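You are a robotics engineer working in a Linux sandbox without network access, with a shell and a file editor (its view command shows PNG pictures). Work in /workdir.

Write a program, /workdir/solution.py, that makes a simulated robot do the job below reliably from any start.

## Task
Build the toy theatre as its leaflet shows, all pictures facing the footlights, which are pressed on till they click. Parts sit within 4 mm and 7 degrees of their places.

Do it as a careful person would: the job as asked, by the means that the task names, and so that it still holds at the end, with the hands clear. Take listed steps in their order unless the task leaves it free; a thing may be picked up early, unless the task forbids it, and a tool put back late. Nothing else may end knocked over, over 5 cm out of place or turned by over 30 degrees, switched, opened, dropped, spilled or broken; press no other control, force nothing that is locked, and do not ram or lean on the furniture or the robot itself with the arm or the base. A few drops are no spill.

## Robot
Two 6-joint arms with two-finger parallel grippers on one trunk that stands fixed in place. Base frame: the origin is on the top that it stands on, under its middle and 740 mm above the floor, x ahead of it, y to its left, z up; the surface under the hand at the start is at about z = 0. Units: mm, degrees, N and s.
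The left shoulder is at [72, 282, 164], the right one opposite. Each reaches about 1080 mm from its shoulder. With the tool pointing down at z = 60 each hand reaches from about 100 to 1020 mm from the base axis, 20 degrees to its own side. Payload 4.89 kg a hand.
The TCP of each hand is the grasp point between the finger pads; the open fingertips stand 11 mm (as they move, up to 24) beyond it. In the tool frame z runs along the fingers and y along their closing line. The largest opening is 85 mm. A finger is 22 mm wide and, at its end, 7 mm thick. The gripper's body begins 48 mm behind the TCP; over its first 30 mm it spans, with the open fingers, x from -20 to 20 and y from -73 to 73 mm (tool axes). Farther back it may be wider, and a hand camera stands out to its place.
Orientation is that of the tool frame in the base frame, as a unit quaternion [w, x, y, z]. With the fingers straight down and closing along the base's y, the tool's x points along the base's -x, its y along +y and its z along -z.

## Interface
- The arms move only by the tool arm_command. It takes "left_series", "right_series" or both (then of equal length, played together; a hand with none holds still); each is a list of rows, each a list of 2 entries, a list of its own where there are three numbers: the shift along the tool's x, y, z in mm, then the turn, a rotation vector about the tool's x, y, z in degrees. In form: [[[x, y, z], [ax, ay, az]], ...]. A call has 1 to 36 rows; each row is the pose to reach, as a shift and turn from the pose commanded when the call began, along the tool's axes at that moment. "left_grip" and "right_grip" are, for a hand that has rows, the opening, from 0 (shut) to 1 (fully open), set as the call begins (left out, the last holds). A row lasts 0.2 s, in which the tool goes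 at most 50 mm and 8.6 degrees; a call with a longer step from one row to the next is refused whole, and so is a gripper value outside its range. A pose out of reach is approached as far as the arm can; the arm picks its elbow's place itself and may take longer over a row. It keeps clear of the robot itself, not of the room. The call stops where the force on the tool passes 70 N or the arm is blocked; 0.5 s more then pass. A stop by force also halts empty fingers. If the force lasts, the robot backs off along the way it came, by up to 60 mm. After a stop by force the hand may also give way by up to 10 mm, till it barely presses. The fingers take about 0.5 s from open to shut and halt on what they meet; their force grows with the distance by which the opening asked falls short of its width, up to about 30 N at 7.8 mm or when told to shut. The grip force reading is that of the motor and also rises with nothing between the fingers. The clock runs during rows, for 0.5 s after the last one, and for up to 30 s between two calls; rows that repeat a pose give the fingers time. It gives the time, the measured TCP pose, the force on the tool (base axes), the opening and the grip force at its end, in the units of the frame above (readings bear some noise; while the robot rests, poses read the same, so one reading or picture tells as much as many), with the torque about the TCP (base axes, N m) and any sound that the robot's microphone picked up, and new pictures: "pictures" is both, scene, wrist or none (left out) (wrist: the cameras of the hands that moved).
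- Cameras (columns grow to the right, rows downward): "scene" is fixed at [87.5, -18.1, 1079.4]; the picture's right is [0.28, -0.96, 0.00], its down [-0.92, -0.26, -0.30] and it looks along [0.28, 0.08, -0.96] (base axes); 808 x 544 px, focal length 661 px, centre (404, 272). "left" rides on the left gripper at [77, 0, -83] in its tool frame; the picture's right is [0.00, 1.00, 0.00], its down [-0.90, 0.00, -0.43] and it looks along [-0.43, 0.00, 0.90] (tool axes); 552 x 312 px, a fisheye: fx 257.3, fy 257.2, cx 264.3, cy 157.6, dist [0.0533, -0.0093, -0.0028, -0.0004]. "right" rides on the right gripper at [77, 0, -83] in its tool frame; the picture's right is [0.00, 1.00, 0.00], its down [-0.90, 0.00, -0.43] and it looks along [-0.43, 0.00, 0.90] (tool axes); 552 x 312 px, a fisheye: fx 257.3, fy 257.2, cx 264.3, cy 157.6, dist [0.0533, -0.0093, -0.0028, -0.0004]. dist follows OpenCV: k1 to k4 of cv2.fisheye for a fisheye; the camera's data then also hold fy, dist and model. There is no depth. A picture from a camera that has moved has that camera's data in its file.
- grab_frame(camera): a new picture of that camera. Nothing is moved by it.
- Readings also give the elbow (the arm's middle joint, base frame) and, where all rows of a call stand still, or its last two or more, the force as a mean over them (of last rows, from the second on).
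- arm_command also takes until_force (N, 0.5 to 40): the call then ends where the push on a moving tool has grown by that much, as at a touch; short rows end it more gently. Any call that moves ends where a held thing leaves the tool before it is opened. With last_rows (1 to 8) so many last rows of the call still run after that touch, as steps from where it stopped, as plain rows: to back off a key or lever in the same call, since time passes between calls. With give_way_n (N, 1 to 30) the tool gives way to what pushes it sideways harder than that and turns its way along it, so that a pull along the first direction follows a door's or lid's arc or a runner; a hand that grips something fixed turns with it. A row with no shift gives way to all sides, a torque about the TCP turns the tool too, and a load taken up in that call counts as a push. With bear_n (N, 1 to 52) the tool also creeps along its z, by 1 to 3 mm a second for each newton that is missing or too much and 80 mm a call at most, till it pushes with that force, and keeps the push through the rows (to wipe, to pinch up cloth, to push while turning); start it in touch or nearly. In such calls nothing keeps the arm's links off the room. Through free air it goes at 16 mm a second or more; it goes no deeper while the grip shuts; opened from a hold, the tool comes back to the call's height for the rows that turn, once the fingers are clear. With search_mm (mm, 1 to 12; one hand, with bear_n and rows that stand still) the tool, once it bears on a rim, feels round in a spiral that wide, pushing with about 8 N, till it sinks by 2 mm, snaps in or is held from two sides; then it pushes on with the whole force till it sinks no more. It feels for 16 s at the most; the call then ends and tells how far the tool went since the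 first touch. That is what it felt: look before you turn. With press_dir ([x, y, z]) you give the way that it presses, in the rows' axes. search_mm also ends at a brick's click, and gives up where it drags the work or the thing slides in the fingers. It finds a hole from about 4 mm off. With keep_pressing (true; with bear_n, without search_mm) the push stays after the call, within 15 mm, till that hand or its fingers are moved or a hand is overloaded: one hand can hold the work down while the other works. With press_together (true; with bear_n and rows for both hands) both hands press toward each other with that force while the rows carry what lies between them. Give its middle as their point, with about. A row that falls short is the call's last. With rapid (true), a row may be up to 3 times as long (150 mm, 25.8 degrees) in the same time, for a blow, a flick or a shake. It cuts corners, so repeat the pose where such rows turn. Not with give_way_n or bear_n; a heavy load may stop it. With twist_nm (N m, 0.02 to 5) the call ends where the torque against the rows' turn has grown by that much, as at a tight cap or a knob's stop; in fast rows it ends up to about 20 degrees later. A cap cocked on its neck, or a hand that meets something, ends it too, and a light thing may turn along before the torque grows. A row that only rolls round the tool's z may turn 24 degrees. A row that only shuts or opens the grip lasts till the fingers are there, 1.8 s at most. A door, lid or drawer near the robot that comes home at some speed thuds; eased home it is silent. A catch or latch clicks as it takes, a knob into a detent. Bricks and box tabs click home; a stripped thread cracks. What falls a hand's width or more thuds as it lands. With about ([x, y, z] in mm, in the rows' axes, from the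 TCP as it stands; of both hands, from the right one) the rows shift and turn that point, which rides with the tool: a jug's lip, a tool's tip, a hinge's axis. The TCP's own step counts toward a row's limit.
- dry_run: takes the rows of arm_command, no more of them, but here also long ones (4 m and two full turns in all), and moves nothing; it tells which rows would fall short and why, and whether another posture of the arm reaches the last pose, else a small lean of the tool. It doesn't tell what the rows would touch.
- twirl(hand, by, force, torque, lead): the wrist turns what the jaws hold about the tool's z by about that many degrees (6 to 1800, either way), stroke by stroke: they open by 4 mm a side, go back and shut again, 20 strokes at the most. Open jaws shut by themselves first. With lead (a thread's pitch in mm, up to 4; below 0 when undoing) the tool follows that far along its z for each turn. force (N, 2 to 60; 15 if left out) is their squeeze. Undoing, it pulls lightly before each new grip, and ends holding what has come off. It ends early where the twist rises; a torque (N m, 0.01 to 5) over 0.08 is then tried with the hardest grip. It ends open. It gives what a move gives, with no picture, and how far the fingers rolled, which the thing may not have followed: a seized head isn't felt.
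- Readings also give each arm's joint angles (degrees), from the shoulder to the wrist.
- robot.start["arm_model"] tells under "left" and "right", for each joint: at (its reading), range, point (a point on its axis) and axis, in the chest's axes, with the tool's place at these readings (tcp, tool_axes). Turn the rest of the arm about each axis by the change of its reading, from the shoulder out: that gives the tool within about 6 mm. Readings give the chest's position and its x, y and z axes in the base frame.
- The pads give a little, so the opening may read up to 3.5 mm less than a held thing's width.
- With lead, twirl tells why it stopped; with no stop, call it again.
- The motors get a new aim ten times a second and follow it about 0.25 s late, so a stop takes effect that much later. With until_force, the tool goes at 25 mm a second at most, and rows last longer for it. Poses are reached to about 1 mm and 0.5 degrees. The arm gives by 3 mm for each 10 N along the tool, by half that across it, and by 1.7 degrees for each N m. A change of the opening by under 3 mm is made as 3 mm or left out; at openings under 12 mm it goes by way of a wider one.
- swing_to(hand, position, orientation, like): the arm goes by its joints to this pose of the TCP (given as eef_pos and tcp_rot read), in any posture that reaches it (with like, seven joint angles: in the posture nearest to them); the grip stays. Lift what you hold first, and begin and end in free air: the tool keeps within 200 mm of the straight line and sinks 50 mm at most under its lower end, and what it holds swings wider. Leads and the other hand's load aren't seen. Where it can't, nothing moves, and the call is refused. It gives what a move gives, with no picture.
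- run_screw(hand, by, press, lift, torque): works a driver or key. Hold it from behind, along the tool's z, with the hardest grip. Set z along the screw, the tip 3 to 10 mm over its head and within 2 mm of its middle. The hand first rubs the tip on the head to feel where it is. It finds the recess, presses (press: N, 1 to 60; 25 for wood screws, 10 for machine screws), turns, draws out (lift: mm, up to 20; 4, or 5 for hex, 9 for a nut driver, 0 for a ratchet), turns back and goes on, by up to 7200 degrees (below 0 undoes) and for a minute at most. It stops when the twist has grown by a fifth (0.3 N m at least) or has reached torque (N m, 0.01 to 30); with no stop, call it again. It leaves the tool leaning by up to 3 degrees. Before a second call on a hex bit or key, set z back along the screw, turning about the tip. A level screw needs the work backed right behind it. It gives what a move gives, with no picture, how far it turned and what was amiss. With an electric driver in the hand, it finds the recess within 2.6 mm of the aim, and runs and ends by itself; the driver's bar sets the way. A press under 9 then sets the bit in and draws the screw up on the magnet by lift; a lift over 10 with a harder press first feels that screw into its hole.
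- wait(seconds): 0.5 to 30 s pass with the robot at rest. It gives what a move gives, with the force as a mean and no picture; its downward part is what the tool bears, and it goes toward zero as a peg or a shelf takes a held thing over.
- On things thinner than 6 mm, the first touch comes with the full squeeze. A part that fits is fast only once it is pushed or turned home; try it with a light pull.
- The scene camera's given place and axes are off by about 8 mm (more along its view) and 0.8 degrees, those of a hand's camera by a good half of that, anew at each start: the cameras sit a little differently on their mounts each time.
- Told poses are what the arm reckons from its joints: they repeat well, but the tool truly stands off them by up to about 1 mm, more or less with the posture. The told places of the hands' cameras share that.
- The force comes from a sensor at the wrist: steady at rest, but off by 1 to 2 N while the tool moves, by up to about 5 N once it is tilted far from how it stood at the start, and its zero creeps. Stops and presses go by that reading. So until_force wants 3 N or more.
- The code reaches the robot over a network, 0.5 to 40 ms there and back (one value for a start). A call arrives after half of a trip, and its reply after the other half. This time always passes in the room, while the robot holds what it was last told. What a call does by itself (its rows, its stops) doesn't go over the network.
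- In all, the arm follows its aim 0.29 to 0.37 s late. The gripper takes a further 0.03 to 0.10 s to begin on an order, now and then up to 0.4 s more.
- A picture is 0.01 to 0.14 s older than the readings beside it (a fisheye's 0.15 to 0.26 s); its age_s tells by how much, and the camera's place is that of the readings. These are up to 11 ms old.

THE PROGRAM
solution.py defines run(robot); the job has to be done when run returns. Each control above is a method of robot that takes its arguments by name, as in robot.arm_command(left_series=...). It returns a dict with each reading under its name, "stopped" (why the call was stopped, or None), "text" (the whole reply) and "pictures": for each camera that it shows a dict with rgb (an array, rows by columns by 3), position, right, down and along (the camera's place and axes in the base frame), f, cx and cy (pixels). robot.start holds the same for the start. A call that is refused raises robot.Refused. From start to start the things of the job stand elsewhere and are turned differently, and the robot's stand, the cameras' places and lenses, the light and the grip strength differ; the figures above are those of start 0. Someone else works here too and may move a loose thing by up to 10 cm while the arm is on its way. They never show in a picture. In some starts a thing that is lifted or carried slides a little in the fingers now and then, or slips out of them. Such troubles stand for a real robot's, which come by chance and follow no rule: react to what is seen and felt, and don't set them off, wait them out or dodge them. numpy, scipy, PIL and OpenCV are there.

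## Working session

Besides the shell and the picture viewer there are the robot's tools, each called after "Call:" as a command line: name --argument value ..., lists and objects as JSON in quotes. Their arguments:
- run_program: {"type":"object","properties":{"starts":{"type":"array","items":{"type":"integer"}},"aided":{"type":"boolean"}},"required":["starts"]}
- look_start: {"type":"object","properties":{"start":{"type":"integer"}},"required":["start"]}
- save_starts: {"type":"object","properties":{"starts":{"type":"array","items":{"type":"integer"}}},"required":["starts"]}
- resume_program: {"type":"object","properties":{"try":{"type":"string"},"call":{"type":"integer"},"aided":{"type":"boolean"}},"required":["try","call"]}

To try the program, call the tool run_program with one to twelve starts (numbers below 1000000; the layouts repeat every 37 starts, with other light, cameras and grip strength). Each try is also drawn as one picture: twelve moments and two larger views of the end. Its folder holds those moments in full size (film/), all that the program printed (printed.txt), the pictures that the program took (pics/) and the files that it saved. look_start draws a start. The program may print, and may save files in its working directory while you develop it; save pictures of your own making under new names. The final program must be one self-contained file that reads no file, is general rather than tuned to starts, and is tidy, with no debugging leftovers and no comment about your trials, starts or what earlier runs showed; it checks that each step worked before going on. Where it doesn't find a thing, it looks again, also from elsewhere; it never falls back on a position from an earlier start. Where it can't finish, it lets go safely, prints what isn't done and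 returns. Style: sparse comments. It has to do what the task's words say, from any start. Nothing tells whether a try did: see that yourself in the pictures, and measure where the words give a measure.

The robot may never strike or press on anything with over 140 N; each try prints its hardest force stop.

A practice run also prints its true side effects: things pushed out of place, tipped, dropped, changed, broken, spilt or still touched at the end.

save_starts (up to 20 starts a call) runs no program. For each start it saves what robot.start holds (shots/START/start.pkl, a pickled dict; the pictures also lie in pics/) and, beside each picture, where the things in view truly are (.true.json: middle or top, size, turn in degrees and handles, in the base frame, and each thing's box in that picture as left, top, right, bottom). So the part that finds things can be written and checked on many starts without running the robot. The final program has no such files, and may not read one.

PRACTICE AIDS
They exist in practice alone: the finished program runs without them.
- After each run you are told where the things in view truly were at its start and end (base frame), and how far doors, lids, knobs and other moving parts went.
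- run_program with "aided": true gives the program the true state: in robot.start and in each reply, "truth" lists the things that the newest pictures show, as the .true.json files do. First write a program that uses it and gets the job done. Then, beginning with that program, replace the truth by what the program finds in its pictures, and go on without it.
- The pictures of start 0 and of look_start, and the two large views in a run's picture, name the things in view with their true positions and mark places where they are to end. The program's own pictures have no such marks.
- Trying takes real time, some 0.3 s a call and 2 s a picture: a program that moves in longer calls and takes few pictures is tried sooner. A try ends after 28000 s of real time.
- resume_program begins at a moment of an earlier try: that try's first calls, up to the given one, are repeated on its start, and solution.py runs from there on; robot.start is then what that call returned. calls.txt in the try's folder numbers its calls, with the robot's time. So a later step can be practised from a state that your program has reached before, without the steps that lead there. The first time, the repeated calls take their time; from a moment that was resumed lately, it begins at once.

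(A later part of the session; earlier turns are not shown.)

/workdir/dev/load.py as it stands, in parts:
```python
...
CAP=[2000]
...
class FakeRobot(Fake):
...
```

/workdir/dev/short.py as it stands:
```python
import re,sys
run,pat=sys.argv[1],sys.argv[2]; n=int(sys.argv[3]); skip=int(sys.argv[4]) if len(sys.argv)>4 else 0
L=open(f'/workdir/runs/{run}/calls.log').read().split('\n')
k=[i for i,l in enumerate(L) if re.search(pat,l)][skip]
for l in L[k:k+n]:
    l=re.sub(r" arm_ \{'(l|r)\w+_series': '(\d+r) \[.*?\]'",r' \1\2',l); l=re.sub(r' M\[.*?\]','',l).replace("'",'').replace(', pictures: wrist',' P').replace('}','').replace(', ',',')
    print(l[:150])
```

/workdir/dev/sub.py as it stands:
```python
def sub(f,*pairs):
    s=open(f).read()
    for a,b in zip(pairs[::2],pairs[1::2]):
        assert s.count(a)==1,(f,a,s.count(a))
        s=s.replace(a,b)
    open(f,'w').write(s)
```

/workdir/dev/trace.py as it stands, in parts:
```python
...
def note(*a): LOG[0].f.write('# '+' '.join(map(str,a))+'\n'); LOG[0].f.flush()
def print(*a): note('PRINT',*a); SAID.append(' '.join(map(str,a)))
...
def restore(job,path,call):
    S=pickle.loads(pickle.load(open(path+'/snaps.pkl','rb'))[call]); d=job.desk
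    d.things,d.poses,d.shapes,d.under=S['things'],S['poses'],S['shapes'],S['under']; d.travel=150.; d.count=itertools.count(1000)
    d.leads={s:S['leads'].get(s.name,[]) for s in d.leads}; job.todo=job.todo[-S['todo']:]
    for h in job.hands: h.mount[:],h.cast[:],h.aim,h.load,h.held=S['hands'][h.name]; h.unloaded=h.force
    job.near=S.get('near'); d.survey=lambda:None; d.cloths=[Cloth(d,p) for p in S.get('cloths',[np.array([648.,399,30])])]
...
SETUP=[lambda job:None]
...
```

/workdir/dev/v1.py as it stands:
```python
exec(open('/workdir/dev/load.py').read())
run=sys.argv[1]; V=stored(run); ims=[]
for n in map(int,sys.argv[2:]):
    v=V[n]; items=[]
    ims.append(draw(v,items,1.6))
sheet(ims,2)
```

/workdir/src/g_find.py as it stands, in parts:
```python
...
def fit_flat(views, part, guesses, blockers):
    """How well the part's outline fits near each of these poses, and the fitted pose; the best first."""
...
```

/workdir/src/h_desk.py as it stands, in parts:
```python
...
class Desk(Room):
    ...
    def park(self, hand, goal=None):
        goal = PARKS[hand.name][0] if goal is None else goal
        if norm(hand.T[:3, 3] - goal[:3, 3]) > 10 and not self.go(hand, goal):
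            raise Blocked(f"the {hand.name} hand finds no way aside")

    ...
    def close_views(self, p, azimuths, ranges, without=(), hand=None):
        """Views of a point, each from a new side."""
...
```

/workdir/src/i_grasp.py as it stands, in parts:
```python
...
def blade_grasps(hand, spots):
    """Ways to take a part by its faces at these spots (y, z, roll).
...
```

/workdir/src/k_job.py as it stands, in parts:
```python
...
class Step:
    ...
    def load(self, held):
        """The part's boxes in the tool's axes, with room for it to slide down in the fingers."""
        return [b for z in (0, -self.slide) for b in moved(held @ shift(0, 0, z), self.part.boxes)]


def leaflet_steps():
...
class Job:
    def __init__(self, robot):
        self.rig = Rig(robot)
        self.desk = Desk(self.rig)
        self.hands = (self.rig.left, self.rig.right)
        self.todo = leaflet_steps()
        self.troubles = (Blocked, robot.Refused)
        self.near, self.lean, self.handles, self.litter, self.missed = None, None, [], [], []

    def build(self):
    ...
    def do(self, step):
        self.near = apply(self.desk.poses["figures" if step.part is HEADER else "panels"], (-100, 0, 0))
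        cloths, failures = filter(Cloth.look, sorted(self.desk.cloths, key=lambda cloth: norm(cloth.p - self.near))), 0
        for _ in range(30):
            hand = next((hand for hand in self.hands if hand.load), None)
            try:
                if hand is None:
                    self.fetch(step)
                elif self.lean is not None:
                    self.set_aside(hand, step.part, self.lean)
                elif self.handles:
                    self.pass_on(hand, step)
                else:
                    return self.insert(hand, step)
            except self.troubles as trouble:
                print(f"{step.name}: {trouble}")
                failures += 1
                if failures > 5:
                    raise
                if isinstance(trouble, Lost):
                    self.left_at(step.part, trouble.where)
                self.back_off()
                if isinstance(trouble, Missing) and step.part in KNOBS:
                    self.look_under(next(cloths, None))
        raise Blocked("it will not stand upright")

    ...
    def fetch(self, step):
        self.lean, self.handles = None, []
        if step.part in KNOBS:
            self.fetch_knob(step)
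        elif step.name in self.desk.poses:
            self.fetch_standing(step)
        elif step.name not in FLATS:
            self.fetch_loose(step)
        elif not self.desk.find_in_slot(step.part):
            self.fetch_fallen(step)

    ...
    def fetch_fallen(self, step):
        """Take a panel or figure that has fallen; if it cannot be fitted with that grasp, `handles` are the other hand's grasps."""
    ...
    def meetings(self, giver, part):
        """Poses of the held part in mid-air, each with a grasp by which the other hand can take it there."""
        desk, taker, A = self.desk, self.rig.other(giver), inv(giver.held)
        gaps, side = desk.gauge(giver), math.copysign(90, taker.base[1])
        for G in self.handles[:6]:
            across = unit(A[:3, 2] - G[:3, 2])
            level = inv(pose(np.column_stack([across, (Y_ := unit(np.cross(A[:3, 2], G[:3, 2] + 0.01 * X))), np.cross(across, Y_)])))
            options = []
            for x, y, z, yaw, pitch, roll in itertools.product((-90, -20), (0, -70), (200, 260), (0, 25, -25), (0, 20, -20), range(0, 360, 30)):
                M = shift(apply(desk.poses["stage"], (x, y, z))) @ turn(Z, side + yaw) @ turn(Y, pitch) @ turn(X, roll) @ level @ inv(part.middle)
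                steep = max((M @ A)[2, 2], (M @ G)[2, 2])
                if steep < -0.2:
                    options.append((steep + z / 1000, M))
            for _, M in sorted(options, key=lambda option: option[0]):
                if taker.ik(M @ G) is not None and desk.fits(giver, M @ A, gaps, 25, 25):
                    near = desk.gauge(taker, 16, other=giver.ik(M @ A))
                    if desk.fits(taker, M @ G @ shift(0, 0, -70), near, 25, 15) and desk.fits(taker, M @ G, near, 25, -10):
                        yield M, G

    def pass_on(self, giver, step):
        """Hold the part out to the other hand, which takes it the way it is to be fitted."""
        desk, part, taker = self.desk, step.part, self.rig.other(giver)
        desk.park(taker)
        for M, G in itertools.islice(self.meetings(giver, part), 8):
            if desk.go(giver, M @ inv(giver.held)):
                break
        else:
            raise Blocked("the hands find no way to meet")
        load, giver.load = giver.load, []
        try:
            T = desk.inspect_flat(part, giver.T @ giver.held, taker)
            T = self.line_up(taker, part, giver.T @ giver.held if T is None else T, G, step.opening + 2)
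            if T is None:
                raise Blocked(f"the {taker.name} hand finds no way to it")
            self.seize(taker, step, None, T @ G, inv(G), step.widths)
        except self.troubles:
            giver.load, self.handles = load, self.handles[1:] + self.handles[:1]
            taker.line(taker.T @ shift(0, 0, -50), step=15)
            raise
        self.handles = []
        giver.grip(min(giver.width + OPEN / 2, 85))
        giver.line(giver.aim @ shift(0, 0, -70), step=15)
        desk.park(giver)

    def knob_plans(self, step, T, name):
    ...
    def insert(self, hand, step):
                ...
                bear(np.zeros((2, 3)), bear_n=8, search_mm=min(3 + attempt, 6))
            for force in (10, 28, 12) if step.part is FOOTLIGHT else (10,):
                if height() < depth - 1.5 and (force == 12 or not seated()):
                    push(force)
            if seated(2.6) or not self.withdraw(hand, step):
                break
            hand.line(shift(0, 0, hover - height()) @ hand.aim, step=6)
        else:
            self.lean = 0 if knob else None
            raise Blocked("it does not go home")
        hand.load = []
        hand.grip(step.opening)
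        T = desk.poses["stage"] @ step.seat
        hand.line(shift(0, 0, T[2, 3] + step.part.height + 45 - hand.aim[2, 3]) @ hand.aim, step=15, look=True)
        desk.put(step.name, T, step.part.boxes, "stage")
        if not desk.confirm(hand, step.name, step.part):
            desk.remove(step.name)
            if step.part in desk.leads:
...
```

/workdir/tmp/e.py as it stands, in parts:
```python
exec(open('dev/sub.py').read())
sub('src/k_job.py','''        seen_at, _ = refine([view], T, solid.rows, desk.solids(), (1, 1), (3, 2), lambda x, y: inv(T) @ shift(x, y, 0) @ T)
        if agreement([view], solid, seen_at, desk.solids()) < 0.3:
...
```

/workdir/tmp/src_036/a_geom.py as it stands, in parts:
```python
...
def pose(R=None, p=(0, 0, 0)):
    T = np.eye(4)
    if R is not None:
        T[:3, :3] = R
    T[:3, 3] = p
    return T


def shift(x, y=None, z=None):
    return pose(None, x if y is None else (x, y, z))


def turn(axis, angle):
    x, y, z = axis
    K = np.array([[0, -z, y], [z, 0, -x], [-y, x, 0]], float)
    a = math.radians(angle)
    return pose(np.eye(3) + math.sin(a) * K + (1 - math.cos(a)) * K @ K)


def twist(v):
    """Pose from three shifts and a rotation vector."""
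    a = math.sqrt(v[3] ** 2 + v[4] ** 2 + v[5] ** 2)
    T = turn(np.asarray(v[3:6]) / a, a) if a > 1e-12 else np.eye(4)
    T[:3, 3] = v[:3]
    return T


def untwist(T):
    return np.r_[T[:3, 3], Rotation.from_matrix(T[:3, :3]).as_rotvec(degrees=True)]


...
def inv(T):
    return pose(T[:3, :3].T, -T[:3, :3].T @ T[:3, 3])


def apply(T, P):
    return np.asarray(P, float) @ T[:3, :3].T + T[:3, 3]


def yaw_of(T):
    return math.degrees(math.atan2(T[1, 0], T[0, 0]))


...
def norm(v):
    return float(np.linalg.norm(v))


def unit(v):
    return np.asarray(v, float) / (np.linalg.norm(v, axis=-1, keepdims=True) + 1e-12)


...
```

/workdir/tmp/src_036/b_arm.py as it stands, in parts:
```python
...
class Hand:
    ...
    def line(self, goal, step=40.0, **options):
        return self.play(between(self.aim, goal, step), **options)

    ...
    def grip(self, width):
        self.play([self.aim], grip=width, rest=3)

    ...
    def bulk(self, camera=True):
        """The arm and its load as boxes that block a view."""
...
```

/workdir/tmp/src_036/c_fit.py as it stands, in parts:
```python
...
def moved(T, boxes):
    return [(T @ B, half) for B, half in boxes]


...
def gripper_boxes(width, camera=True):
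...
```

```bash
cd /workdir; python - <<'E'
exec(open('/workdir/dev/sub.py').read())
sub('src/k_job.py','''        self.near, self.lean, self.handles, self.litter, self.missed = None, None, [], [], []
''','''        self.near, self.lean, self.unsure = None, None, False
        self.handles, self.litter, self.missed = [], [], []
''','''                    self.pass_on(hand, step)
''','''                    self.pass_on(hand, step)
                elif self.unsure:
                    self.check_hold(hand, step)
''','''        self.lean, self.handles = None, []
        if step.part in KNOBS''','''        self.lean, self.handles, self.unsure = None, [], False
        if step.part in KNOBS''','''        self.handles = []
        giver.grip(min(giver.width + OPEN / 2, 85))
        giver.line(giver.aim @ shift(0, 0, -70), step=15)
        desk.park(giver)
''','''        self.handles, self.unsure = [], True
        giver.grip(min(giver.width + OPEN / 2, 85))
        giver.line(giver.aim @ shift(0, 0, -70), step=15)

    def check_hold(self, hand, step):
        """Show the face of a held panel or figure to the other hand's camera, which tells how it sits in the fingers."""
        desk, part, other = self.desk, step.part, self.rig.other(hand)
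        place, self.unsure = shift(apply(desk.poses["stage"], (-50, 0, 190))), False
        desk.park(other)
        for azimuth, face in itertools.product(math.copysign(90, hand.base[1]) + np.array([0, 30, -30]), (0, 180)):
            if desk.go(hand, place @ turn(Z, azimuth) @ turn(Y, 40) @ turn(Z, face) @ inv(hand.held @ part.middle)):
                M = hand.T @ hand.held @ part.middle
                views = list(itertools.islice(desk.close_views(M[:3, 3], azimuth + np.array(FACING[:3]), ((45, 210), (55, 250)), hand=other), 2))
                guesses = [M @ turn(X, spin) @ inv(part.middle) for spin in (0, 7, -7, 14, -14, 21, -21)]
                fit, T = fit_flat(views, part, guesses, moved(hand.T, gripper_boxes(hand.width)))[0]
                desk.park(other)
                if fit > 0.5:
                    hand.held = hand.held @ part.middle @ twist(untwist(inv(M) @ T @ part.middle) * (0, 1, 1, 1, 0, 0)) @ inv(part.middle)
                    hand.load = step.load(hand.held)
                return
''','''            self.lean = 0 if knob else None
''','''            self.lean, self.unsure = 0 if knob else None, step.name in FLATS
''','failures > 5','failures > 7',
'''            across = unit(A[:3, 2] - G[:3, 2])
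            level = inv(pose(np.column_stack([across, (Y_ := unit(np.cross(A[:3, 2], G[:3, 2] + 0.01 * X))), np.cross(across, Y_)])))
''','''            across, normal = unit(A[:3, 2] - G[:3, 2]), unit(np.cross(A[:3, 2], G[:3, 2] + 0.01 * X))
            level = inv(pose(np.column_stack([across, normal, np.cross(across, normal)])))
''')
E
sed -i 's/spy(Job,.pass_on.,1,enter=True);/& spy(Job,"check_hold",1,enter=True);/' dev/trace.py
wc -l runs/041_start5/calls.txt; awk '$2>598 && $2<613' runs/041_start5/calls.txt; grep -n "def view" -B2 -A12 src/b_arm.py; grep -n "blockers" src/a_geom.py src/b_arm.py src/c_fit.py
```

```text
326 runs/041_start5/calls.txt
295 599.5 s arm_command
296 601.2 s arm_command
297 602.9 s arm_command
298 603.0 s dry_run
299 606.3 s arm_command
300 606.6 s dry_run
301 611.7 s arm_command
159-        self.play([self.aim], grip=width, rest=3)
160-
161:    def view(self):
162-        picture = self.rig.last.get("pictures", {}).get(self.name)
163-        if picture is None:
164-            picture = self.rig.call("grab_frame", camera=self.name)["pictures"][self.name]
165-        return View(picture, self.mount, self.cast, self.bulk(False) + self.rig.other(self).bulk())
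166-
167-    def bulk(self, camera=True):
168-        """The arm and its load as boxes that block a view."""
169-        out = moved(self.T, gripper_boxes(self.width, camera) + self.load)
170-        for (a, b), r in zip(self.frames(self.q)[1], RADII):
171-            z = unit(b - a)
172-            x = unit(np.cross(z, (0.3, 0.9, 0.1)))
173-            out.append((pose(np.column_stack([x, np.cross(z, x), z]), (a + b) / 2), np.array([r, r, norm(b - a) / 2 + 10])))
src/a_geom.py:92:    def __init__(self, picture, mount, cast, blockers=()):
src/a_geom.py:100:        self.mount, self.cast, self.blockers = mount, cast, list(blockers)
src/c_fit.py:83:def seen(view, P, blockers=(), grow=1.5):
src/c_fit.py:86:    return in_picture(view, view.project(P)) & ~hidden(origin, P, view.blockers, 2.5) & ~hidden(origin, P, blockers, grow)
```

```bash
cd /workdir; grep -n "bulk" src/*.py; python - <<'E'
exec(open('/workdir/dev/sub.py').read())
sub('src/b_arm.py','self.bulk(False) + self.rig.other(self).bulk())','moved(self.T, self.load) + self.bulk(False) + self.rig.other(self).bulk())',
'The arm and its load as boxes','The arm as boxes','gripper_boxes(self.width, camera) + self.load)','gripper_boxes(self.width, camera))')
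sub('src/k_job.py','guesses, moved(hand.T, gripper_boxes(hand.width)))[0]','guesses, ())[0]')
E
cat > solution.py <<'E'
exec(open('/workdir/dev/fall.py').read())
def setup(job):
    restore(job,'/workdir/runs/041_start5',94)
    job.todo=[s for s in leaflet_steps() if s.name=='whale']; job.desk.cloths=[]
    h=job.rig.left; h.aim=h.T; job.rig.right.aim=job.rig.right.T
    G=[G for G,_ in blade_grasps(h,[(0,34,0)]) if norm(G[:3,3]-(0,-9.8,60.7))<0.3 and abs(yaw_of(G)+90)<1]
    note(len(G)); h.held=inv(G[0]); h.load=job.todo[0].load(h.held); job.unsure=True
    CAP[0]=200
SETUP[0]=setup
E
python - <<'E'
exec(open('/workdir/dev/load.py').read())
job=Job(FakeRobot(1))
print([(G[:3,3].round(1),yaw_of(G)) for G,_ in blade_grasps(job.rig.left,[(0,34,0)])])
E
```

```text
src/b_arm.py:165:        return View(picture, self.mount, self.cast, self.bulk(False) + self.rig.other(self).bulk())
src/b_arm.py:167:    def bulk(self, camera=True):
[(array([-0.,  0., 58.]), 90.00000000000001), (array([-0., -0., 58.]), -90.00000000000001), (array([ 0. , -5. , 59.9]), 90.00000000000001), (array([ 0. ,  5. , 59.9]), -90.00000000000001), (array([-0. ,  5. , 59.9]), 90.00000000000001), (array([-0. , -5. , 59.9]), -90.00000000000001), (array([ 0. , -9.8, 60.7]), 90.00000000000001), (array([ 0. ,  9.8, 60.7]), -90.00000000000001), (array([-0. ,  9.8, 60.7]), 90.00000000000001), (array([-0. , -9.8, 60.7]), -90.00000000000001)]
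```

Call:
resume_program --try "041_start5" --call 297

```text
start 5: the program ran to its end; ended at 656 s after 28 calls; force stops 0; side effects: none; picture: runs/042_start5/film.png
truly, at the start (base frame, mm): theatre stage middle [286.0, -16.0, 14.0], turned -90.0 degrees; waves panel middle [241.0, 229.0, 27.0], turned -90.0 degrees; sailing boat figure middle [345.0, -342.0, 44.0], turned -95.0 degrees; whale figure middle [354.0, -243.0, 37.0], turned -95.0 degrees; lighthouse figure middle [420.0, -288.0, 58.0], turned -95.0 degrees; houses panel middle [311.0, 229.0, 41.0], turned -90.0 degrees; fir tree figure middle [414.0, -358.0, 59.0], turned -95.0 degrees; clock tower figure middle [426.0, -218.0, 60.0], turned -95.0 degrees; hills panel middle [381.0, 229.0, 54.0], turned -90.0 degrees; sky panel middle [453.0, 229.0, 68.0], turned -90.0 degrees; pillar middle [337.0, -436.0, 77.0], turned -95.0 degrees; finial middle [449.0, 474.0, 16.0], turned 145.0 degrees; pillar middle [407.0, -442.0, 77.0], turned -95.0 degrees; finial middle [298.0, 415.0, 25.0], turned -48.0 degrees; theatre header middle [224.0, -290.0, 30.0], turned -108.0 degrees; footlight middle [346.0, 468.0, 9.0], turned -130.0 degrees
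truly, at the end (base frame, mm): theatre stage middle [288.0, -16.0, 14.0], turned -90.0 degrees; waves panel middle [236.0, -16.0, 25.0], turned -90.0 degrees; sailing boat figure middle [344.0, -344.0, 44.0], turned -95.0 degrees; whale figure middle [258.0, -42.0, 35.0], turned -90.0 degrees; lighthouse figure middle [419.0, -290.0, 58.0], turned -95.0 degrees; houses panel middle [311.0, 229.0, 41.0], turned -90.0 degrees; fir tree figure middle [413.0, -360.0, 59.0], turned -95.0 degrees; clock tower figure middle [425.0, -220.0, 60.0], turned -95.0 degrees; hills panel middle [381.0, 229.0, 54.0], turned -90.0 degrees; sky panel middle [453.0, 229.0, 68.0], turned -90.0 degrees; pillar middle [336.0, -439.0, 77.0], turned -95.0 degrees; finial middle [449.0, 474.0, 16.0], turned 145.0 degrees; pillar middle [406.0, -444.0, 77.0], turned -95.0 degrees; finial middle [298.0, 415.0, 25.0], turned -48.0 degrees; theatre header middle [223.0, -293.0, 30.0], turned -107.0 degrees; footlight middle [346.0, 468.0, 9.0], turned -130.0 degrees
The theatre is built.
```

```bash
cd /workdir; python dev/short.py 042_start5 "." 60 | cut -c1-170; python dev/v1.py 042_start5 $(python - <<'E'
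import pickle
print(*[r[0] for r in pickle.load(open('/workdir/runs/042_start5/views.pkl','rb'))][:2])
E
)
```

```text
# 1
# SNAP whale at call 0 = 0
# > check_hold left
1 t606.3 r13r -> [399.6,-280.4,299.4] w60.0 F[-0.5,0.3,0.4] 
2 t607.7 l3r -> [247.9,5.5,215.1] w2.8 F[-0.5,0.9,-3.5] 
3 t611.3 r14r P -> [238.1,-63.7,286.2] w60.0 F[-0.5,-0.5,0.7] 
4 t613.7 r8r P -> [204.2,-49.5,285.9] w60.0 F[-1.1,-1.0,-0.2] 
# fit_flat => 7v
5 t616.3 r8r -> [399.6,-280.3,299.4] w60.0 F[-0.9,-0.1,0.2] 
# > insert left whale
6 t621.8 l22r -> [269.4,-7.9,161.5] w2.8 F[-0.7,0.2,-0.4] 
7 t626.5 l20r P -> [298.2,-55.9,143.0] w2.8 F[0.8,-0.3,0.3] 
# refit . stage => 0.89
8 t627.8 l3r -> [258.4,-56.0,142.4] w2.8 F[0.7,-0.3,0.2] 
9 t630.1 l8r,until_force: 10 P -> [258.7,-56.0,116.7] w2.8 F[0.2,-0.6,0.8] 
#    err [0.7,0.4,48.1,0.3,-0.2,0.2]
# refit . stage => 0.96
10 t631.0 l1r -> [261.7,-56.0,114.6] w2.8 F[0.2,-0.3,0.4] 
11 t635.5 l19r,until_force: 16 -> [262.1,-56.3,80.7] w2.8 F[0.5,-1.1,12.1] 
#    err [4.2,-0.2,12.0,0.2,-0.3,0.1]
12 t636.4 l1r -> [261.3,-55.0,84.9] w2.8 F[-0.4,-0.4,0.3] 
13 t637.3 l1r -> [258.6,-55.9,84.7] w2.8 F[0.4,0.1,0.9] 
14 t638.9 l11r,until_force: 4 -> [258.2,-56.0,78.5] w2.8 F[-0.7,-1.7,0.7] stopped in row 6 (left hand): the force on the tool changed by as much as wa
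#    err [0.0,-0.3,10.7,-0.2,-0.0,0.1]
15 t643.2 l18r,press_dir: [0.436,0.0,0.9],bear_n: 4 -> [257.9,-55.7,72.0] w2.8 F[0.7,-0.4,0.1] 
#    err [-0.2,0.1,4.2,-0.1,-0.1,0.1]
16 t644.8 l5r,until_force: 5 -> [258.1,-56.0,67.8] w2.8 F[0.7,-0.3,1.1] stopped in row 5 (left hand): the force on the tool changed by as much as was 
#    err [0.0,-0.1,0.1,0.0,-0.1,0.1]
17 t646.5 l4r,left_grip: 0.16470588235294117 -> [258.1,-56.0,67.8] w14.0 F[0.9,-0.8,0.4] 
18 t648.2 l5r P -> [258.1,-56.0,108.1] w14.0 F[0.2,-0.1,0.0] 
# refit . stage => 0.83
19 t651.9 l14r P -> [234.7,-41.9,146.7] w14.0 F[0.7,0.0,0.6] 
# refine 1v T(259.0,-41.8,7.0|y0.1 t0) => [T(258.5,-41.8,6.9|y0.0 t1) 0.96]
# confirm left whale => True
# PRINT whale: in place
# PRINT The theatre is built.
20 t655.5 l14r -> [422.3,378.8,300.0] w14.0 F[-0.7,0.3,0.0] 
```

View /workdir/tmp/a.png

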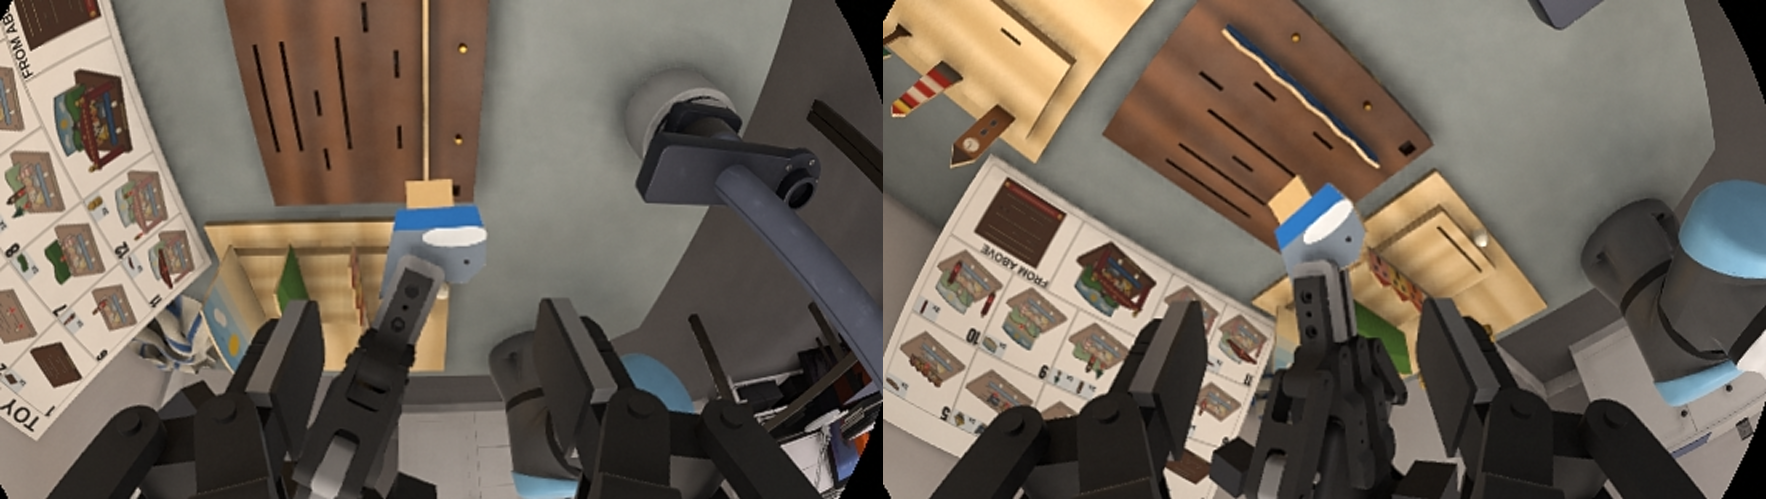

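```bash
cd /workdir; cat >> dev/fall.py <<'E'
def again(run_,n,names,cap=600):
    """resume at a snapshot taken in fetch_fallen"""
    def setup(job):
        restore(job,'/workdir/runs/'+run_,n); near=job.near
        job.todo=[s for s in leaflet_steps() if s.name in names]; job.desk.cloths=[]; CAP[0]=cap
        def first(step):
            del job.fetch; job.near=near; job.fetch_fallen(step)
        job.fetch=first
    SETUP[0]=setup
E
cat > solution.py <<'E'
exec(open('/workdir/dev/fall.py').read())
again('040_start30',109,['boat'])
E
```

```text
(no output)
```

Call:
resume_program --try "040_start30" --call 156

```text
start 30: the program ran to its end; ended at 901 s after 272 calls; force stops 0; side effects: none; picture: runs/043_start30/film.png
truly, at the start (base frame, mm): theatre stage middle [318.0, 41.0, 14.0], turned -90.0 degrees; waves panel middle [291.0, 279.0, 27.0], turned -90.0 degrees; sailing boat figure middle [412.0, -285.0, 44.0], turned -89.0 degrees; whale figure middle [411.0, -186.0, 37.0], turned -89.0 degrees; lighthouse figure middle [481.0, -224.0, 58.0], turned -89.0 degrees; houses panel middle [361.0, 279.0, 41.0], turned -90.0 degrees; fir tree figure middle [482.0, -294.0, 59.0], turned -89.0 degrees; clock tower figure middle [480.0, -154.0, 60.0], turned -89.0 degrees; hills panel middle [431.0, 279.0, 54.0], turned -90.0 degrees; sky panel middle [503.0, 279.0, 68.0], turned -90.0 degrees; pillar middle [414.0, -380.0, 77.0], turned -89.0 degrees; finial middle [321.0, 383.0, 25.0], turned -46.0 degrees; pillar middle [484.0, -379.0, 77.0], turned -89.0 degrees; finial middle [443.0, 511.0, 16.0], turned 146.0 degrees; theatre header middle [250.0, -335.0, 30.0], turned 29.0 degrees; footlight middle [189.0,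 375.0, 9.0], turned -122.0 degrees
truly, at the end (base frame, mm): theatre stage middle [317.0, 42.0, 14.0], turned -90.0 degrees; waves panel middle [265.0, 42.0, 25.0], turned -90.0 degrees; sailing boat figure middle [301.0, -113.0, 11.0], turned -72.0 degrees; whale figure middle [287.0, 15.0, 35.0], turned -90.0 degrees; lighthouse figure middle [494.0, -226.0, 58.0], turned -92.0 degrees; houses panel middle [361.0, 279.0, 41.0], turned -90.0 degrees; fir tree figure middle [492.0, -296.0, 59.0], turned -92.0 degrees; clock tower figure middle [499.0, -156.0, 60.0], turned -92.0 degrees; hills panel middle [431.0, 279.0, 54.0], turned -90.0 degrees; sky panel middle [503.0, 279.0, 68.0], turned -90.0 degrees; pillar middle [418.0, -378.0, 77.0], turned -92.0 degrees; finial middle [321.0, 383.0, 25.0], turned -46.0 degrees; pillar middle [488.0, -381.0, 77.0], turned -92.0 degrees; finial middle [443.0, 511.0, 16.0], turned 146.0 degrees; theatre header middle [257.0, -325.0, 30.0], turned 26.0 degrees; footlight middle [189.0, 375.0, 9.0], turned -122.0 degrees
slid into the open | boat: the fingers do not close on it | tattr(self.robot, name)(**arguments)
  File "<string>", line 28, in call
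RuntimeError: dev time cap
```

```bash
cd /workdir; python dev/short.py 043_start30 "PRINT|> |find_|line_up|inspect|confirm|grip: 0.0|NOWAY|Trace|Error" 80 | cut -c1-170
```

```text
1 t300.1 l9r P -> [369.4,-58.6,221.3] w14.0 F[0.2,0.4,-0.6] 
2 t303.8 l14r P -> [403.3,-24.4,221.3] w14.0 F[-0.1,-0.4,-0.5] 
3 t308.8 l21r -> [403.4,-84.1,220.5] w14.0 F[0.3,0.2,-0.7] 
4 t310.5 l5r P -> [403.8,-92.6,221.8] w14.0 F[-0.2,0.4,-0.5] 
5 t315.7 l21r -> [424.2,-72.1,220.9] w14.0 F[-0.1,-0.3,-0.5] 
6 t319.6 l16r P -> [437.1,-58.5,221.8] w14.0 F[-0.4,-0.2,-0.5] 
# fit_flat => 16v
7 t334.0 l21r -> [444.7,343.1,299.6] w14.0 F[-0.1,-0.1,-0.5] 
8 t335.2 l3r -> [419.6,379.7,300.3] w14.0 F[0.4,-0.1,-0.2] 
9 t339.2 r16r P -> [378.8,-67.3,102.3] w0.0 F[0.8,-1.3,1.0] 
10 t344.6 r22r -> [378.4,-111.8,150.2] w0.0 F[-0.5,-0.2,0.6] 
11 t346.5 r6r P -> [377.4,-116.9,102.2] w0.0 F[-0.5,-1.1,0.1] 
12 t351.9 r23r P -> [361.0,-74.0,101.6] w0.0 F[-0.1,-1.3,1.4] 
# fit_flat => [[0.81 T(410.7,-80.0,3.4|y-88.9 t85)] [0.81 T(410.7,-80.0,3.4|y91.1 t85)]]
# right_way_round => .
# right_way_round => .
# inspect_flat boat T(411.1,-80.4,2.9|y-91.1 t83) => T(410.7,-80.0,3.4|y91.1 t85)
# find_fallen boat [403.7 -58.3 161.1] => T(410.7,-80.0,4.4|y91.1 t85)
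13 t354.8 r9r -> [399.6,-279.7,299.9] w0.0 F[0.6,-0.7,-0.1] 
14 t360.1 r10r,right_grip: 0.0 -> [376.1,-91.9,60.2] w0.0 F[0.4,-1.1,1.5] 
15 t364.0 r17r,until_force: 3 -> [375.5,-91.9,33.5] w0.0 F[0.6,-0.9,2.0] stopped in row 17 (right hand): the force on the tool changed by as much as w
16 t365.5 r4r,bear_n: 4 -> [361.4,-103.0,35.4] w0.0 F[3.3,1.6,5.2] 
17 t367.0 r4r -> [360.3,-103.6,82.7] w0.0 F[0.8,-1.2,-0.1] 
# PRINT boat: it had to be slid into the open
# > back_off
18 t369.5 r4r,until_force: 12 -> [359.6,-103.9,128.1] w0.0 F[-0.7,-0.9,0.0] 
19 t371.8 r8r P -> [386.8,-284.5,152.3] w0.0 F[0.3,-0.5,1.0] 
20 t374.2 r8r P -> [395.1,-302.7,153.4] w0.0 F[-0.4,-0.8,0.9] 
# refit . figures => 0.80
# refit . figures => 0.69
# refine 2v T(410.5,-286.2,9.0|y1.3 t0) => [T(410.3,-283.8,8.4|y1.6 t1) 0.20]
# refine 2v T(410.4,-284.8,11.1|y1.3 t6) => [T(409.9,-284.9,9.7|y2.2 t4) 0.18]
# refine 2v T(410.5,-287.7,11.1|y1.3 t6) => [T(409.9,-286.2,9.7|y0.8 t6) 0.20]
# refine 2v T(410.4,-283.3,15.3|y1.3 t12) => [T(411.6,-284.7,13.4|y1.6 t12) 0.19]
# refine 2v T(410.5,-289.1,15.3|y1.3 t12) => [T(410.9,-288.5,14.0|y1.0 t11) 0.20]
# refine 2v T(410.5,-286.2,18.0|y1.3 t0) => [T(411.0,-286.8,14.6|y1.4 t0) 0.19]
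# refine 2v T(410.5,-286.2,23.0|y1.3 t0) => [T(410.3,-286.4,22.5|y1.0 t4) 0.22]
# refine 2v T(415.5,-286.1,23.0|y1.3 t0) => [T(413.7,-285.8,21.7|y1.5 t0) 0.14]
# refine 2v T(405.5,-286.3,23.0|y1.3 t0) => [T(405.1,-286.2,22.8|y1.2 t2) 0.15]
21 t376.4 r6r -> [400.5,-279.9,300.0] w0.0 F[0.4,-1.2,-0.1] 
22 t379.6 l12r P -> [262.1,82.7,149.8] w14.0 F[0.1,0.8,-0.6] 
23 t382.0 l8r P -> [270.1,64.0,150.5] w14.0 F[-0.8,0.4,-0.3] 
# refit . stage => 0.99
# refit . stage => 1.00
# refine 2v T(287.8,81.9,7.0|y0.1 t0) => [T(286.5,85.0,7.0|y0.6 t2) 0.23]
# refine 2v T(287.8,83.4,9.1|y0.1 t6) => [T(289.6,83.3,8.3|y0.5 t5) 0.22]
# refine 2v T(287.8,80.5,9.1|y0.1 t6) => [T(289.7,80.3,8.4|y-0.3 t6) 0.22]
# refine 2v T(287.8,84.8,13.3|y0.1 t12) => [T(288.3,83.5,11.0|y0.4 t10) 0.22]
# refine 2v T(287.8,79.0,13.3|y0.1 t12) => [T(287.7,79.8,12.4|y-0.2 t11) 0.20]
# refine 2v T(287.8,81.9,16.0|y0.1 t0) => [T(287.8,81.4,13.1|y0.1 t0) 0.16]
# refine 2v T(287.8,81.9,21.0|y0.1 t0) => [T(287.7,81.4,19.4|y0.3 t1) 0.21]
# refine 2v T(292.8,81.9,21.0|y0.1 t0) => [T(291.0,81.1,19.3|y0.2 t2) 0.14]
# refine 2v T(282.8,81.9,21.0|y0.1 t0) => [T(280.9,82.1,21.8|y0.1 t1) 0.18]
# find_in_slot boat => False
# SNAP boat at call 23 = 38
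24 t385.1 l10r -> [419.5,379.8,300.0] w14.0 F[-0.3,-0.1,-0.8] 
25 t387.5 r8r P -> [326.2,-104.4,222.3] w0.0 F[1.4,-1.5,0.0] 
26 t391.1 r14r P -> [360.0,-69.9,222.0] w0.0 F[-0.1,-0.9,0.8] 
27 t396.1 r21r -> [360.2,-129.3,221.8] w0.0 F[0.1,0.4,0.0] 
28 t397.8 r5r P -> [359.7,-137.7,221.8] w0.0 F[-0.3,-0.3,-0.1] 
29 t401.4 r14r P -> [393.5,-104.2,222.3] w0.0 F[0.1,-1.1,0.2] 
# fit_flat => 16v
30 t414.5 r14r P -> [375.7,-117.7,100.4] w0.0 F[0.5,-0.9,0.1] 
31 t419.8 r22r -> [374.5,-75.4,150.2] w0.0 F[0.9,-0.4,-0.1] 
32 t421.9 r7r P -> [374.0,-68.0,100.7] w0.0 F[0.5,-0.4,0.9] 
33 t427.3 r22r -> [386.8,-98.5,148.2] w0.0 F[0.1,-0.5,0.5] 
34 t430.4 r12r P -> [392.8,-109.9,100.9] w0.0 F[0.2,-1.3,0.4] 
# fit_flat => [[0.84 T(406.9,-81.2,4.2|y90.9 t85)] [0.84 T(406.9,-81.2,4.2|y-89.1 t85)]]
# right_way_round => .
# inspect_flat boat T(407.6,-80.9,2.8|y91.8 t85) => T(406.9,-81.2,4.2|y90.9 t85)
# find_fallen boat [ 359.66 -103.94    7.72] => T(406.9,-81.2,4.0|y90.9 t85)
35 t435.3 r20r -> [400.6,-279.8,300.2] w0.0 F[1.3,-1.0,0.4] 
36 t440.9 r9r,right_grip: 0.0 -> [372.0,-94.0,59.5] w0.0 F[0.3,0.0,1.3] 
37 t444.6 r17r,until_force: 3 -> [372.0,-93.7,33.6] w0.0 F[0.7,-1.0,1.9] stopped in row 16 (right hand): the force on the tool changed by as much as w
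38 t445.7 r2r,bear_n: 4 -> [367.5,-101.8,34.7] w0.0 F[2.2,3.6,4.5] 
39 t447.2 r4r -> [366.4,-102.7,82.9] w0.0 F[-0.1,-0.5,-0.3] 
# PRINT boat: it had to be slid into the open
# > back_off
40 t449.7 r3r,until_force: 12 -> [366.7,-102.7,127.8] w0.0 F[1.1,-1.2,0.0] 
41 t452.1 r8r P -> [385.0,-285.6,152.1] w0.0 F[-0.3,0.2,1.1] 
```

```bash
cd /workdir; python dev/short.py 043_start30 "PRINT|> seize|find_fallen|line_up|bear_n|until_force: 3|grip: 0.0 |NOWAY" 80 | cut -c1-150
```

```text
# find_fallen boat [403.7 -58.3 161.1] => T(410.7,-80.0,4.4|y91.1 t85)
13 t354.8 r9r -> [399.6,-279.7,299.9] w0.0 F[0.6,-0.7,-0.1] 
14 t360.1 r10r,right_grip: 0.0 -> [376.1,-91.9,60.2] w0.0 F[0.4,-1.1,1.5] 
15 t364.0 r17r,until_force: 3 -> [375.5,-91.9,33.5] w0.0 F[0.6,-0.9,2.0] stopped in row 17 (right hand): the force on the tool changed by as much as w
16 t365.5 r4r,bear_n: 4 -> [361.4,-103.0,35.4] w0.0 F[3.3,1.6,5.2] 
17 t367.0 r4r -> [360.3,-103.6,82.7] w0.0 F[0.8,-1.2,-0.1] 
# PRINT boat: it had to be slid into the open
# > back_off
18 t369.5 r4r,until_force: 12 -> [359.6,-103.9,128.1] w0.0 F[-0.7,-0.9,0.0] 
19 t371.8 r8r P -> [386.8,-284.5,152.3] w0.0 F[0.3,-0.5,1.0] 
20 t374.2 r8r P -> [395.1,-302.7,153.4] w0.0 F[-0.4,-0.8,0.9] 
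# refit . figures => 0.80
# refit . figures => 0.69
# refine 2v T(410.5,-286.2,9.0|y1.3 t0) => [T(410.3,-283.8,8.4|y1.6 t1) 0.20]
# refine 2v T(410.4,-284.8,11.1|y1.3 t6) => [T(409.9,-284.9,9.7|y2.2 t4) 0.18]
# refine 2v T(410.5,-287.7,11.1|y1.3 t6) => [T(409.9,-286.2,9.7|y0.8 t6) 0.20]
# refine 2v T(410.4,-283.3,15.3|y1.3 t12) => [T(411.6,-284.7,13.4|y1.6 t12) 0.19]
# refine 2v T(410.5,-289.1,15.3|y1.3 t12) => [T(410.9,-288.5,14.0|y1.0 t11) 0.20]
# refine 2v T(410.5,-286.2,18.0|y1.3 t0) => [T(411.0,-286.8,14.6|y1.4 t0) 0.19]
# refine 2v T(410.5,-286.2,23.0|y1.3 t0) => [T(410.3,-286.4,22.5|y1.0 t4) 0.22]
# refine 2v T(415.5,-286.1,23.0|y1.3 t0) => [T(413.7,-285.8,21.7|y1.5 t0) 0.14]
# refine 2v T(405.5,-286.3,23.0|y1.3 t0) => [T(405.1,-286.2,22.8|y1.2 t2) 0.15]
21 t376.4 r6r -> [400.5,-279.9,300.0] w0.0 F[0.4,-1.2,-0.1] 
22 t379.6 l12r P -> [262.1,82.7,149.8] w14.0 F[0.1,0.8,-0.6] 
23 t382.0 l8r P -> [270.1,64.0,150.5] w14.0 F[-0.8,0.4,-0.3] 
# refit . stage => 0.99
# refit . stage => 1.00
# refine 2v T(287.8,81.9,7.0|y0.1 t0) => [T(286.5,85.0,7.0|y0.6 t2) 0.23]
# refine 2v T(287.8,83.4,9.1|y0.1 t6) => [T(289.6,83.3,8.3|y0.5 t5) 0.22]
# refine 2v T(287.8,80.5,9.1|y0.1 t6) => [T(289.7,80.3,8.4|y-0.3 t6) 0.22]
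# refine 2v T(287.8,84.8,13.3|y0.1 t12) => [T(288.3,83.5,11.0|y0.4 t10) 0.22]
# refine 2v T(287.8,79.0,13.3|y0.1 t12) => [T(287.7,79.8,12.4|y-0.2 t11) 0.20]
# refine 2v T(287.8,81.9,16.0|y0.1 t0) => [T(287.8,81.4,13.1|y0.1 t0) 0.16]
# refine 2v T(287.8,81.9,21.0|y0.1 t0) => [T(287.7,81.4,19.4|y0.3 t1) 0.21]
# refine 2v T(292.8,81.9,21.0|y0.1 t0) => [T(291.0,81.1,19.3|y0.2 t2) 0.14]
# refine 2v T(282.8,81.9,21.0|y0.1 t0) => [T(280.9,82.1,21.8|y0.1 t1) 0.18]
# find_in_slot boat => False
# SNAP boat at call 23 = 38
24 t385.1 l10r -> [419.5,379.8,300.0] w14.0 F[-0.3,-0.1,-0.8] 
25 t387.5 r8r P -> [326.2,-104.4,222.3] w0.0 F[1.4,-1.5,0.0] 
26 t391.1 r14r P -> [360.0,-69.9,222.0] w0.0 F[-0.1,-0.9,0.8] 
27 t396.1 r21r -> [360.2,-129.3,221.8] w0.0 F[0.1,0.4,0.0] 
28 t397.8 r5r P -> [359.7,-137.7,221.8] w0.0 F[-0.3,-0.3,-0.1] 
29 t401.4 r14r P -> [393.5,-104.2,222.3] w0.0 F[0.1,-1.1,0.2] 
# fit_flat => 16v
30 t414.5 r14r P -> [375.7,-117.7,100.4] w0.0 F[0.5,-0.9,0.1] 
31 t419.8 r22r -> [374.5,-75.4,150.2] w0.0 F[0.9,-0.4,-0.1] 
32 t421.9 r7r P -> [374.0,-68.0,100.7] w0.0 F[0.5,-0.4,0.9] 
33 t427.3 r22r -> [386.8,-98.5,148.2] w0.0 F[0.1,-0.5,0.5] 
34 t430.4 r12r P -> [392.8,-109.9,100.9] w0.0 F[0.2,-1.3,0.4] 
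# fit_flat => [[0.84 T(406.9,-81.2,4.2|y90.9 t85)] [0.84 T(406.9,-81.2,4.2|y-89.1 t85)]]
# right_way_round => .
# inspect_flat boat T(407.6,-80.9,2.8|y91.8 t85) => T(406.9,-81.2,4.2|y90.9 t85)
# find_fallen boat [ 359.66 -103.94    7.72] => T(406.9,-81.2,4.0|y90.9 t85)
35 t435.3 r20r -> [400.6,-279.8,300.2] w0.0 F[1.3,-1.0,0.4] 
36 t440.9 r9r,right_grip: 0.0 -> [372.0,-94.0,59.5] w0.0 F[0.3,0.0,1.3] 
37 t444.6 r17r,until_force: 3 -> [372.0,-93.7,33.6] w0.0 F[0.7,-1.0,1.9] stopped in row 16 (right hand): the force on the tool changed by as much as w
38 t445.7 r2r,bear_n: 4 -> [367.5,-101.8,34.7] w0.0 F[2.2,3.6,4.5] 
39 t447.2 r4r -> [366.4,-102.7,82.9] w0.0 F[-0.1,-0.5,-0.3] 
# PRINT boat: it had to be slid into the open
# > back_off
40 t449.7 r3r,until_force: 12 -> [366.7,-102.7,127.8] w0.0 F[1.1,-1.2,0.0] 
41 t452.1 r8r P -> [385.0,-285.6,152.1] w0.0 F[-0.3,0.2,1.1] 
42 t454.5 r8r P -> [392.7,-303.6,152.2] w0.0 F[-1.0,-0.4,1.0] 
# refit . figures => 0.80
# refit . figures => 0.69
# refine 2v T(410.2,-287.0,9.0|y1.5 t0) => [T(409.8,-284.9,9.1|y1.7 t0) 0.21]
# refine 2v T(410.2,-285.6,11.1|y1.5 t6) => [T(409.5,-285.4,10.1|y2.3 t4) 0.17]
# refine 2v T(410.3,-288.5,11.1|y1.5 t6) => [T(409.5,-287.3,10.3|y1.0 t5) 0.21]
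# refine 2v T(410.1,-284.1,15.3|y1.5 t12) => [T(411.2,-285.4,13.6|y1.8 t11) 0.19]
# refine 2v T(410.3,-289.9,15.3|y1.5 t12) => [T(410.3,-289.3,15.0|y1.0 t11) 0.21]
# refine 2v T(410.2,-287.0,18.0|y1.5 t0) => [T(410.5,-287.6,14.3|y1.6 t0) 0.25]
# refine 2v T(410.2,-287.0,23.0|y1.5 t0) => [T(409.8,-287.5,23.3|y1.2 t4) 0.21]
# refine 2v T(415.2,-286.9,23.0|y1.5 t0) => [T(413.2,-286.3,22.7|y1.7 t0) 0.14]
# refine 2v T(405.2,-287.1,23.0|y1.5 t0) => [T(404.6,-286.9,23.8|y1.6 t0) 0.17]
43 t456.7 r6r -> [400.2,-279.5,299.7] w0.0 F[0.7,-1.3,0.1] 
44 t459.9 l12r P -> [262.2,82.3,150.8] w14.0 F[0.3,0.6,-0.7] 
45 t462.3 l8r P -> [269.8,64.5,150.8] w14.0 F[-0.5,0.6,-0.9] 
# refit . stage => 0.99
# refit . stage => 0.99
```

View /workdir/runs/043_start30/film.png

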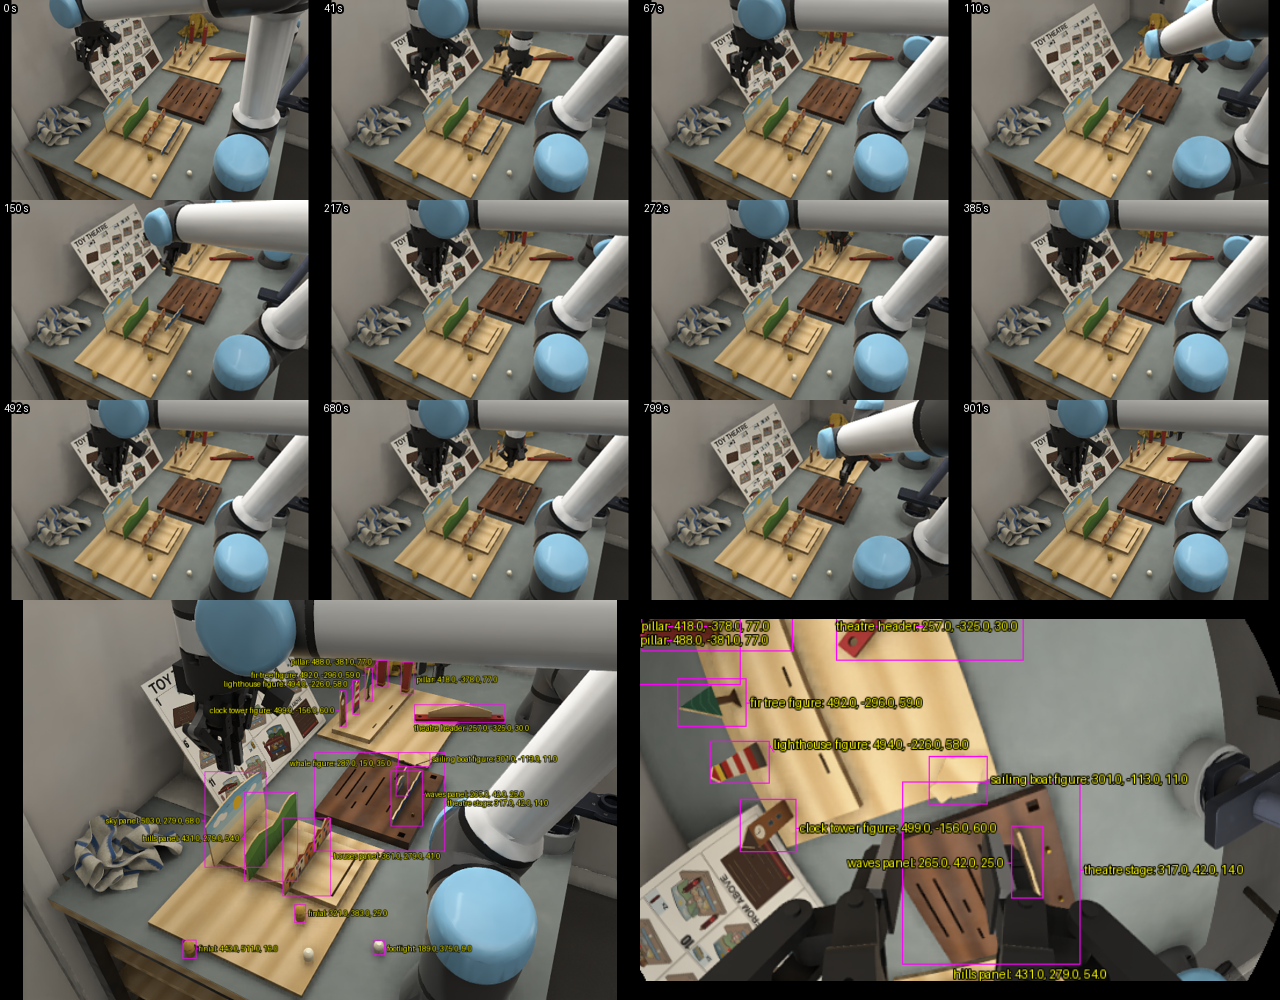

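```bash
cd /workdir; grep -E "PRINT|> seize|find_fallen|line_up|bear_n|until_force.: 3" runs/043_start30/calls.log | cut -c1-190 | sed -n 9,50p; grep -A6 "> seize" runs/043_start30/calls.log | cut -c1-170
```

```text
# find_fallen boat [ 366.63 -102.23    7.11] => T(406.0,-82.5,4.3|y91.3 t85)
59 t526.3 arm_ {'right_series': '17r [-0.0, -0.0, 32.1, -0.0, -0.0, 0.0]', 'until_force': 3} -> [371.6, -95.0, 33.4] w0.0 F[0.3, 0.1, 1.9] M[0.04, 0.02, 0.02] stopped in row 17 (right hand):
60 t527.5 arm_ {'right_series': '2r [3.4, -9.4, 0.0, 0.0, 0.0, 0.0]', 'bear_n': 4} -> [368.9, -103.7, 34.7] w0.0 F[2.8, 4.1, 5.2] M[0.06, 0.1, 0.03] 
# PRINT boat: it had to be slid into the open
# find_fallen boat [ 368.13 -104.75    7.63] => T(404.7,-84.3,4.0|y90.8 t85)
81 t606.5 arm_ {'right_series': '17r [-0.1, 0.0, 32.0, 0.0, -0.0, 0.0]', 'until_force': 3} -> [370.3, -97.0, 33.7] w0.0 F[1.0, -0.5, 1.5] M[0.09, 0.13, 0.04] stopped in row 16 (right hand): 
82 t612.0 arm_ {'right_series': '24r [-119.6, 10.4, -0.0, 0.0, 0.0, 0.0]', 'bear_n': 4} -> [489.5, -87.1, 24.1] w0.0 F[-3.6, -0.3, 3.2] M[0.06, -0.06, -0.11] 
# PRINT boat: it had to be slid into the open
# find_fallen boat [489.76 -86.88   7.27] => T(420.1,-79.5,4.2|y87.9 t83)
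103 t695.8 arm_ {'right_series': '16r [-0.0, 0.0, 31.9, -0.0, -0.0, 0.0]', 'until_force': 3} -> [385.5, -92.1, 34.4] w0.0 F[1.0, -0.4, 1.4] M[0.08, 0.13, 0.02] stopped in row 16 (right hand)
104 t698.0 arm_ {'right_series': '8r [36.3, -16.9, 0.0, 0.0, 0.0, 0.0]', 'bear_n': 4} -> [350.0, -108.7, 35.9] w0.0 F[2.4, 1.2, 4.2] M[0.04, 0.05, 0.01] 
# PRINT boat: it had to be slid into the open
# find_fallen boat [ 349.41 -109.03    8.59] => T(401.9,-86.5,4.6|y86.9 t81)
125 t780.0 arm_ {'right_series': '17r [-0.1, 0.3, 32.0, -0.0, -0.0, -0.0]', 'until_force': 3} -> [367.3, -100.1, 35.8] w0.0 F[1.0, 0.5, 0.4] M[-0.07, 0.09, 0.05] stopped in row 16 (right han
126 t785.1 arm_ {'right_series': '22r [108.3, -19.1, -0.0, 0.0, 0.0, 0.0]', 'bear_n': 4} -> [260.1, -118.9, 35.6] w0.0 F[2.4, 0.3, 3.0] M[0.07, 0.05, 0.05] 
# PRINT boat: it had to be slid into the open
# find_fallen boat [ 259.44 -118.49   10.2 ] => T(334.7,-101.4,10.2|y59.7 t89)
# line_up right boat T(334.7,-101.4,10.2|y59.7 t89) T(23.2,0.0,-0.0|y0.0 t90) 34.00 => T(335.0,-101.2,10.2|y59.7 t89)
149 t865.9 arm_ {'right_series': '8r [-0.0, -0.0, 10.9, -0.0, -0.0, -0.0]', 'until_force': 3} -> [335.5, -100.6, 33.9] w33.8 F[0.8, -1.0, 0.1] M[0.01, 0.1, 0.02] stopped in row 8 (right hand
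# > seize right boat None T(335.2,-100.8,33.5|y-161.7 t179)
# PRINT boat: the fingers do not close on it
    found = self.desk.find_fallen(part, self.near)
  File "/workdir/src/h_desk.py", line 276, in find_fallen
# > seize right boat None T(335.2,-100.8,33.5|y-161.7 t179)
150 t866.7 arm_ {'right_series': '1r [0.0, -0.0, 0.4, -0.0, -0.0, -0.0]', 'until_force': 8} -> [335.5, -100.5, 34.1] w33.8 F[0.6, -0.8, 0.4] M[0.03, 0.1, 0.03] 
151 t867.6 arm_ {'right_series': '1r [0.1, -0.0, 0.1, -0.0, -0.0, -0.0]'} -> [335.5, -100.5, 34.1] w33.8 F[0.8, -0.8, 0.6] M[0.06, 0.13, 0.03] 
152 t869.5 arm_ {'right_series': '4r [0.0, 0.0, 0.0, 0.0, 0.0, 0.0]', 'right_grip': 0.0} -> [335.5, -100.5, 35.7] w0.0 F[1.1, -0.3, 6.5] M[0.07, 0.22, 0.02] 
153 t871.6 arm_ {'right_series': '4r [0.0, 0.0, 0.0, 0.0, 0.0, 0.0]', 'right_grip': 0.39764705882352935} -> [335.5, -100.5, 35.9] w33.8 F[1.3, 0.2, -0.1] M[-0.04, 0.19, 0
# PRINT boat: the fingers do not close on it
# > back_off
```

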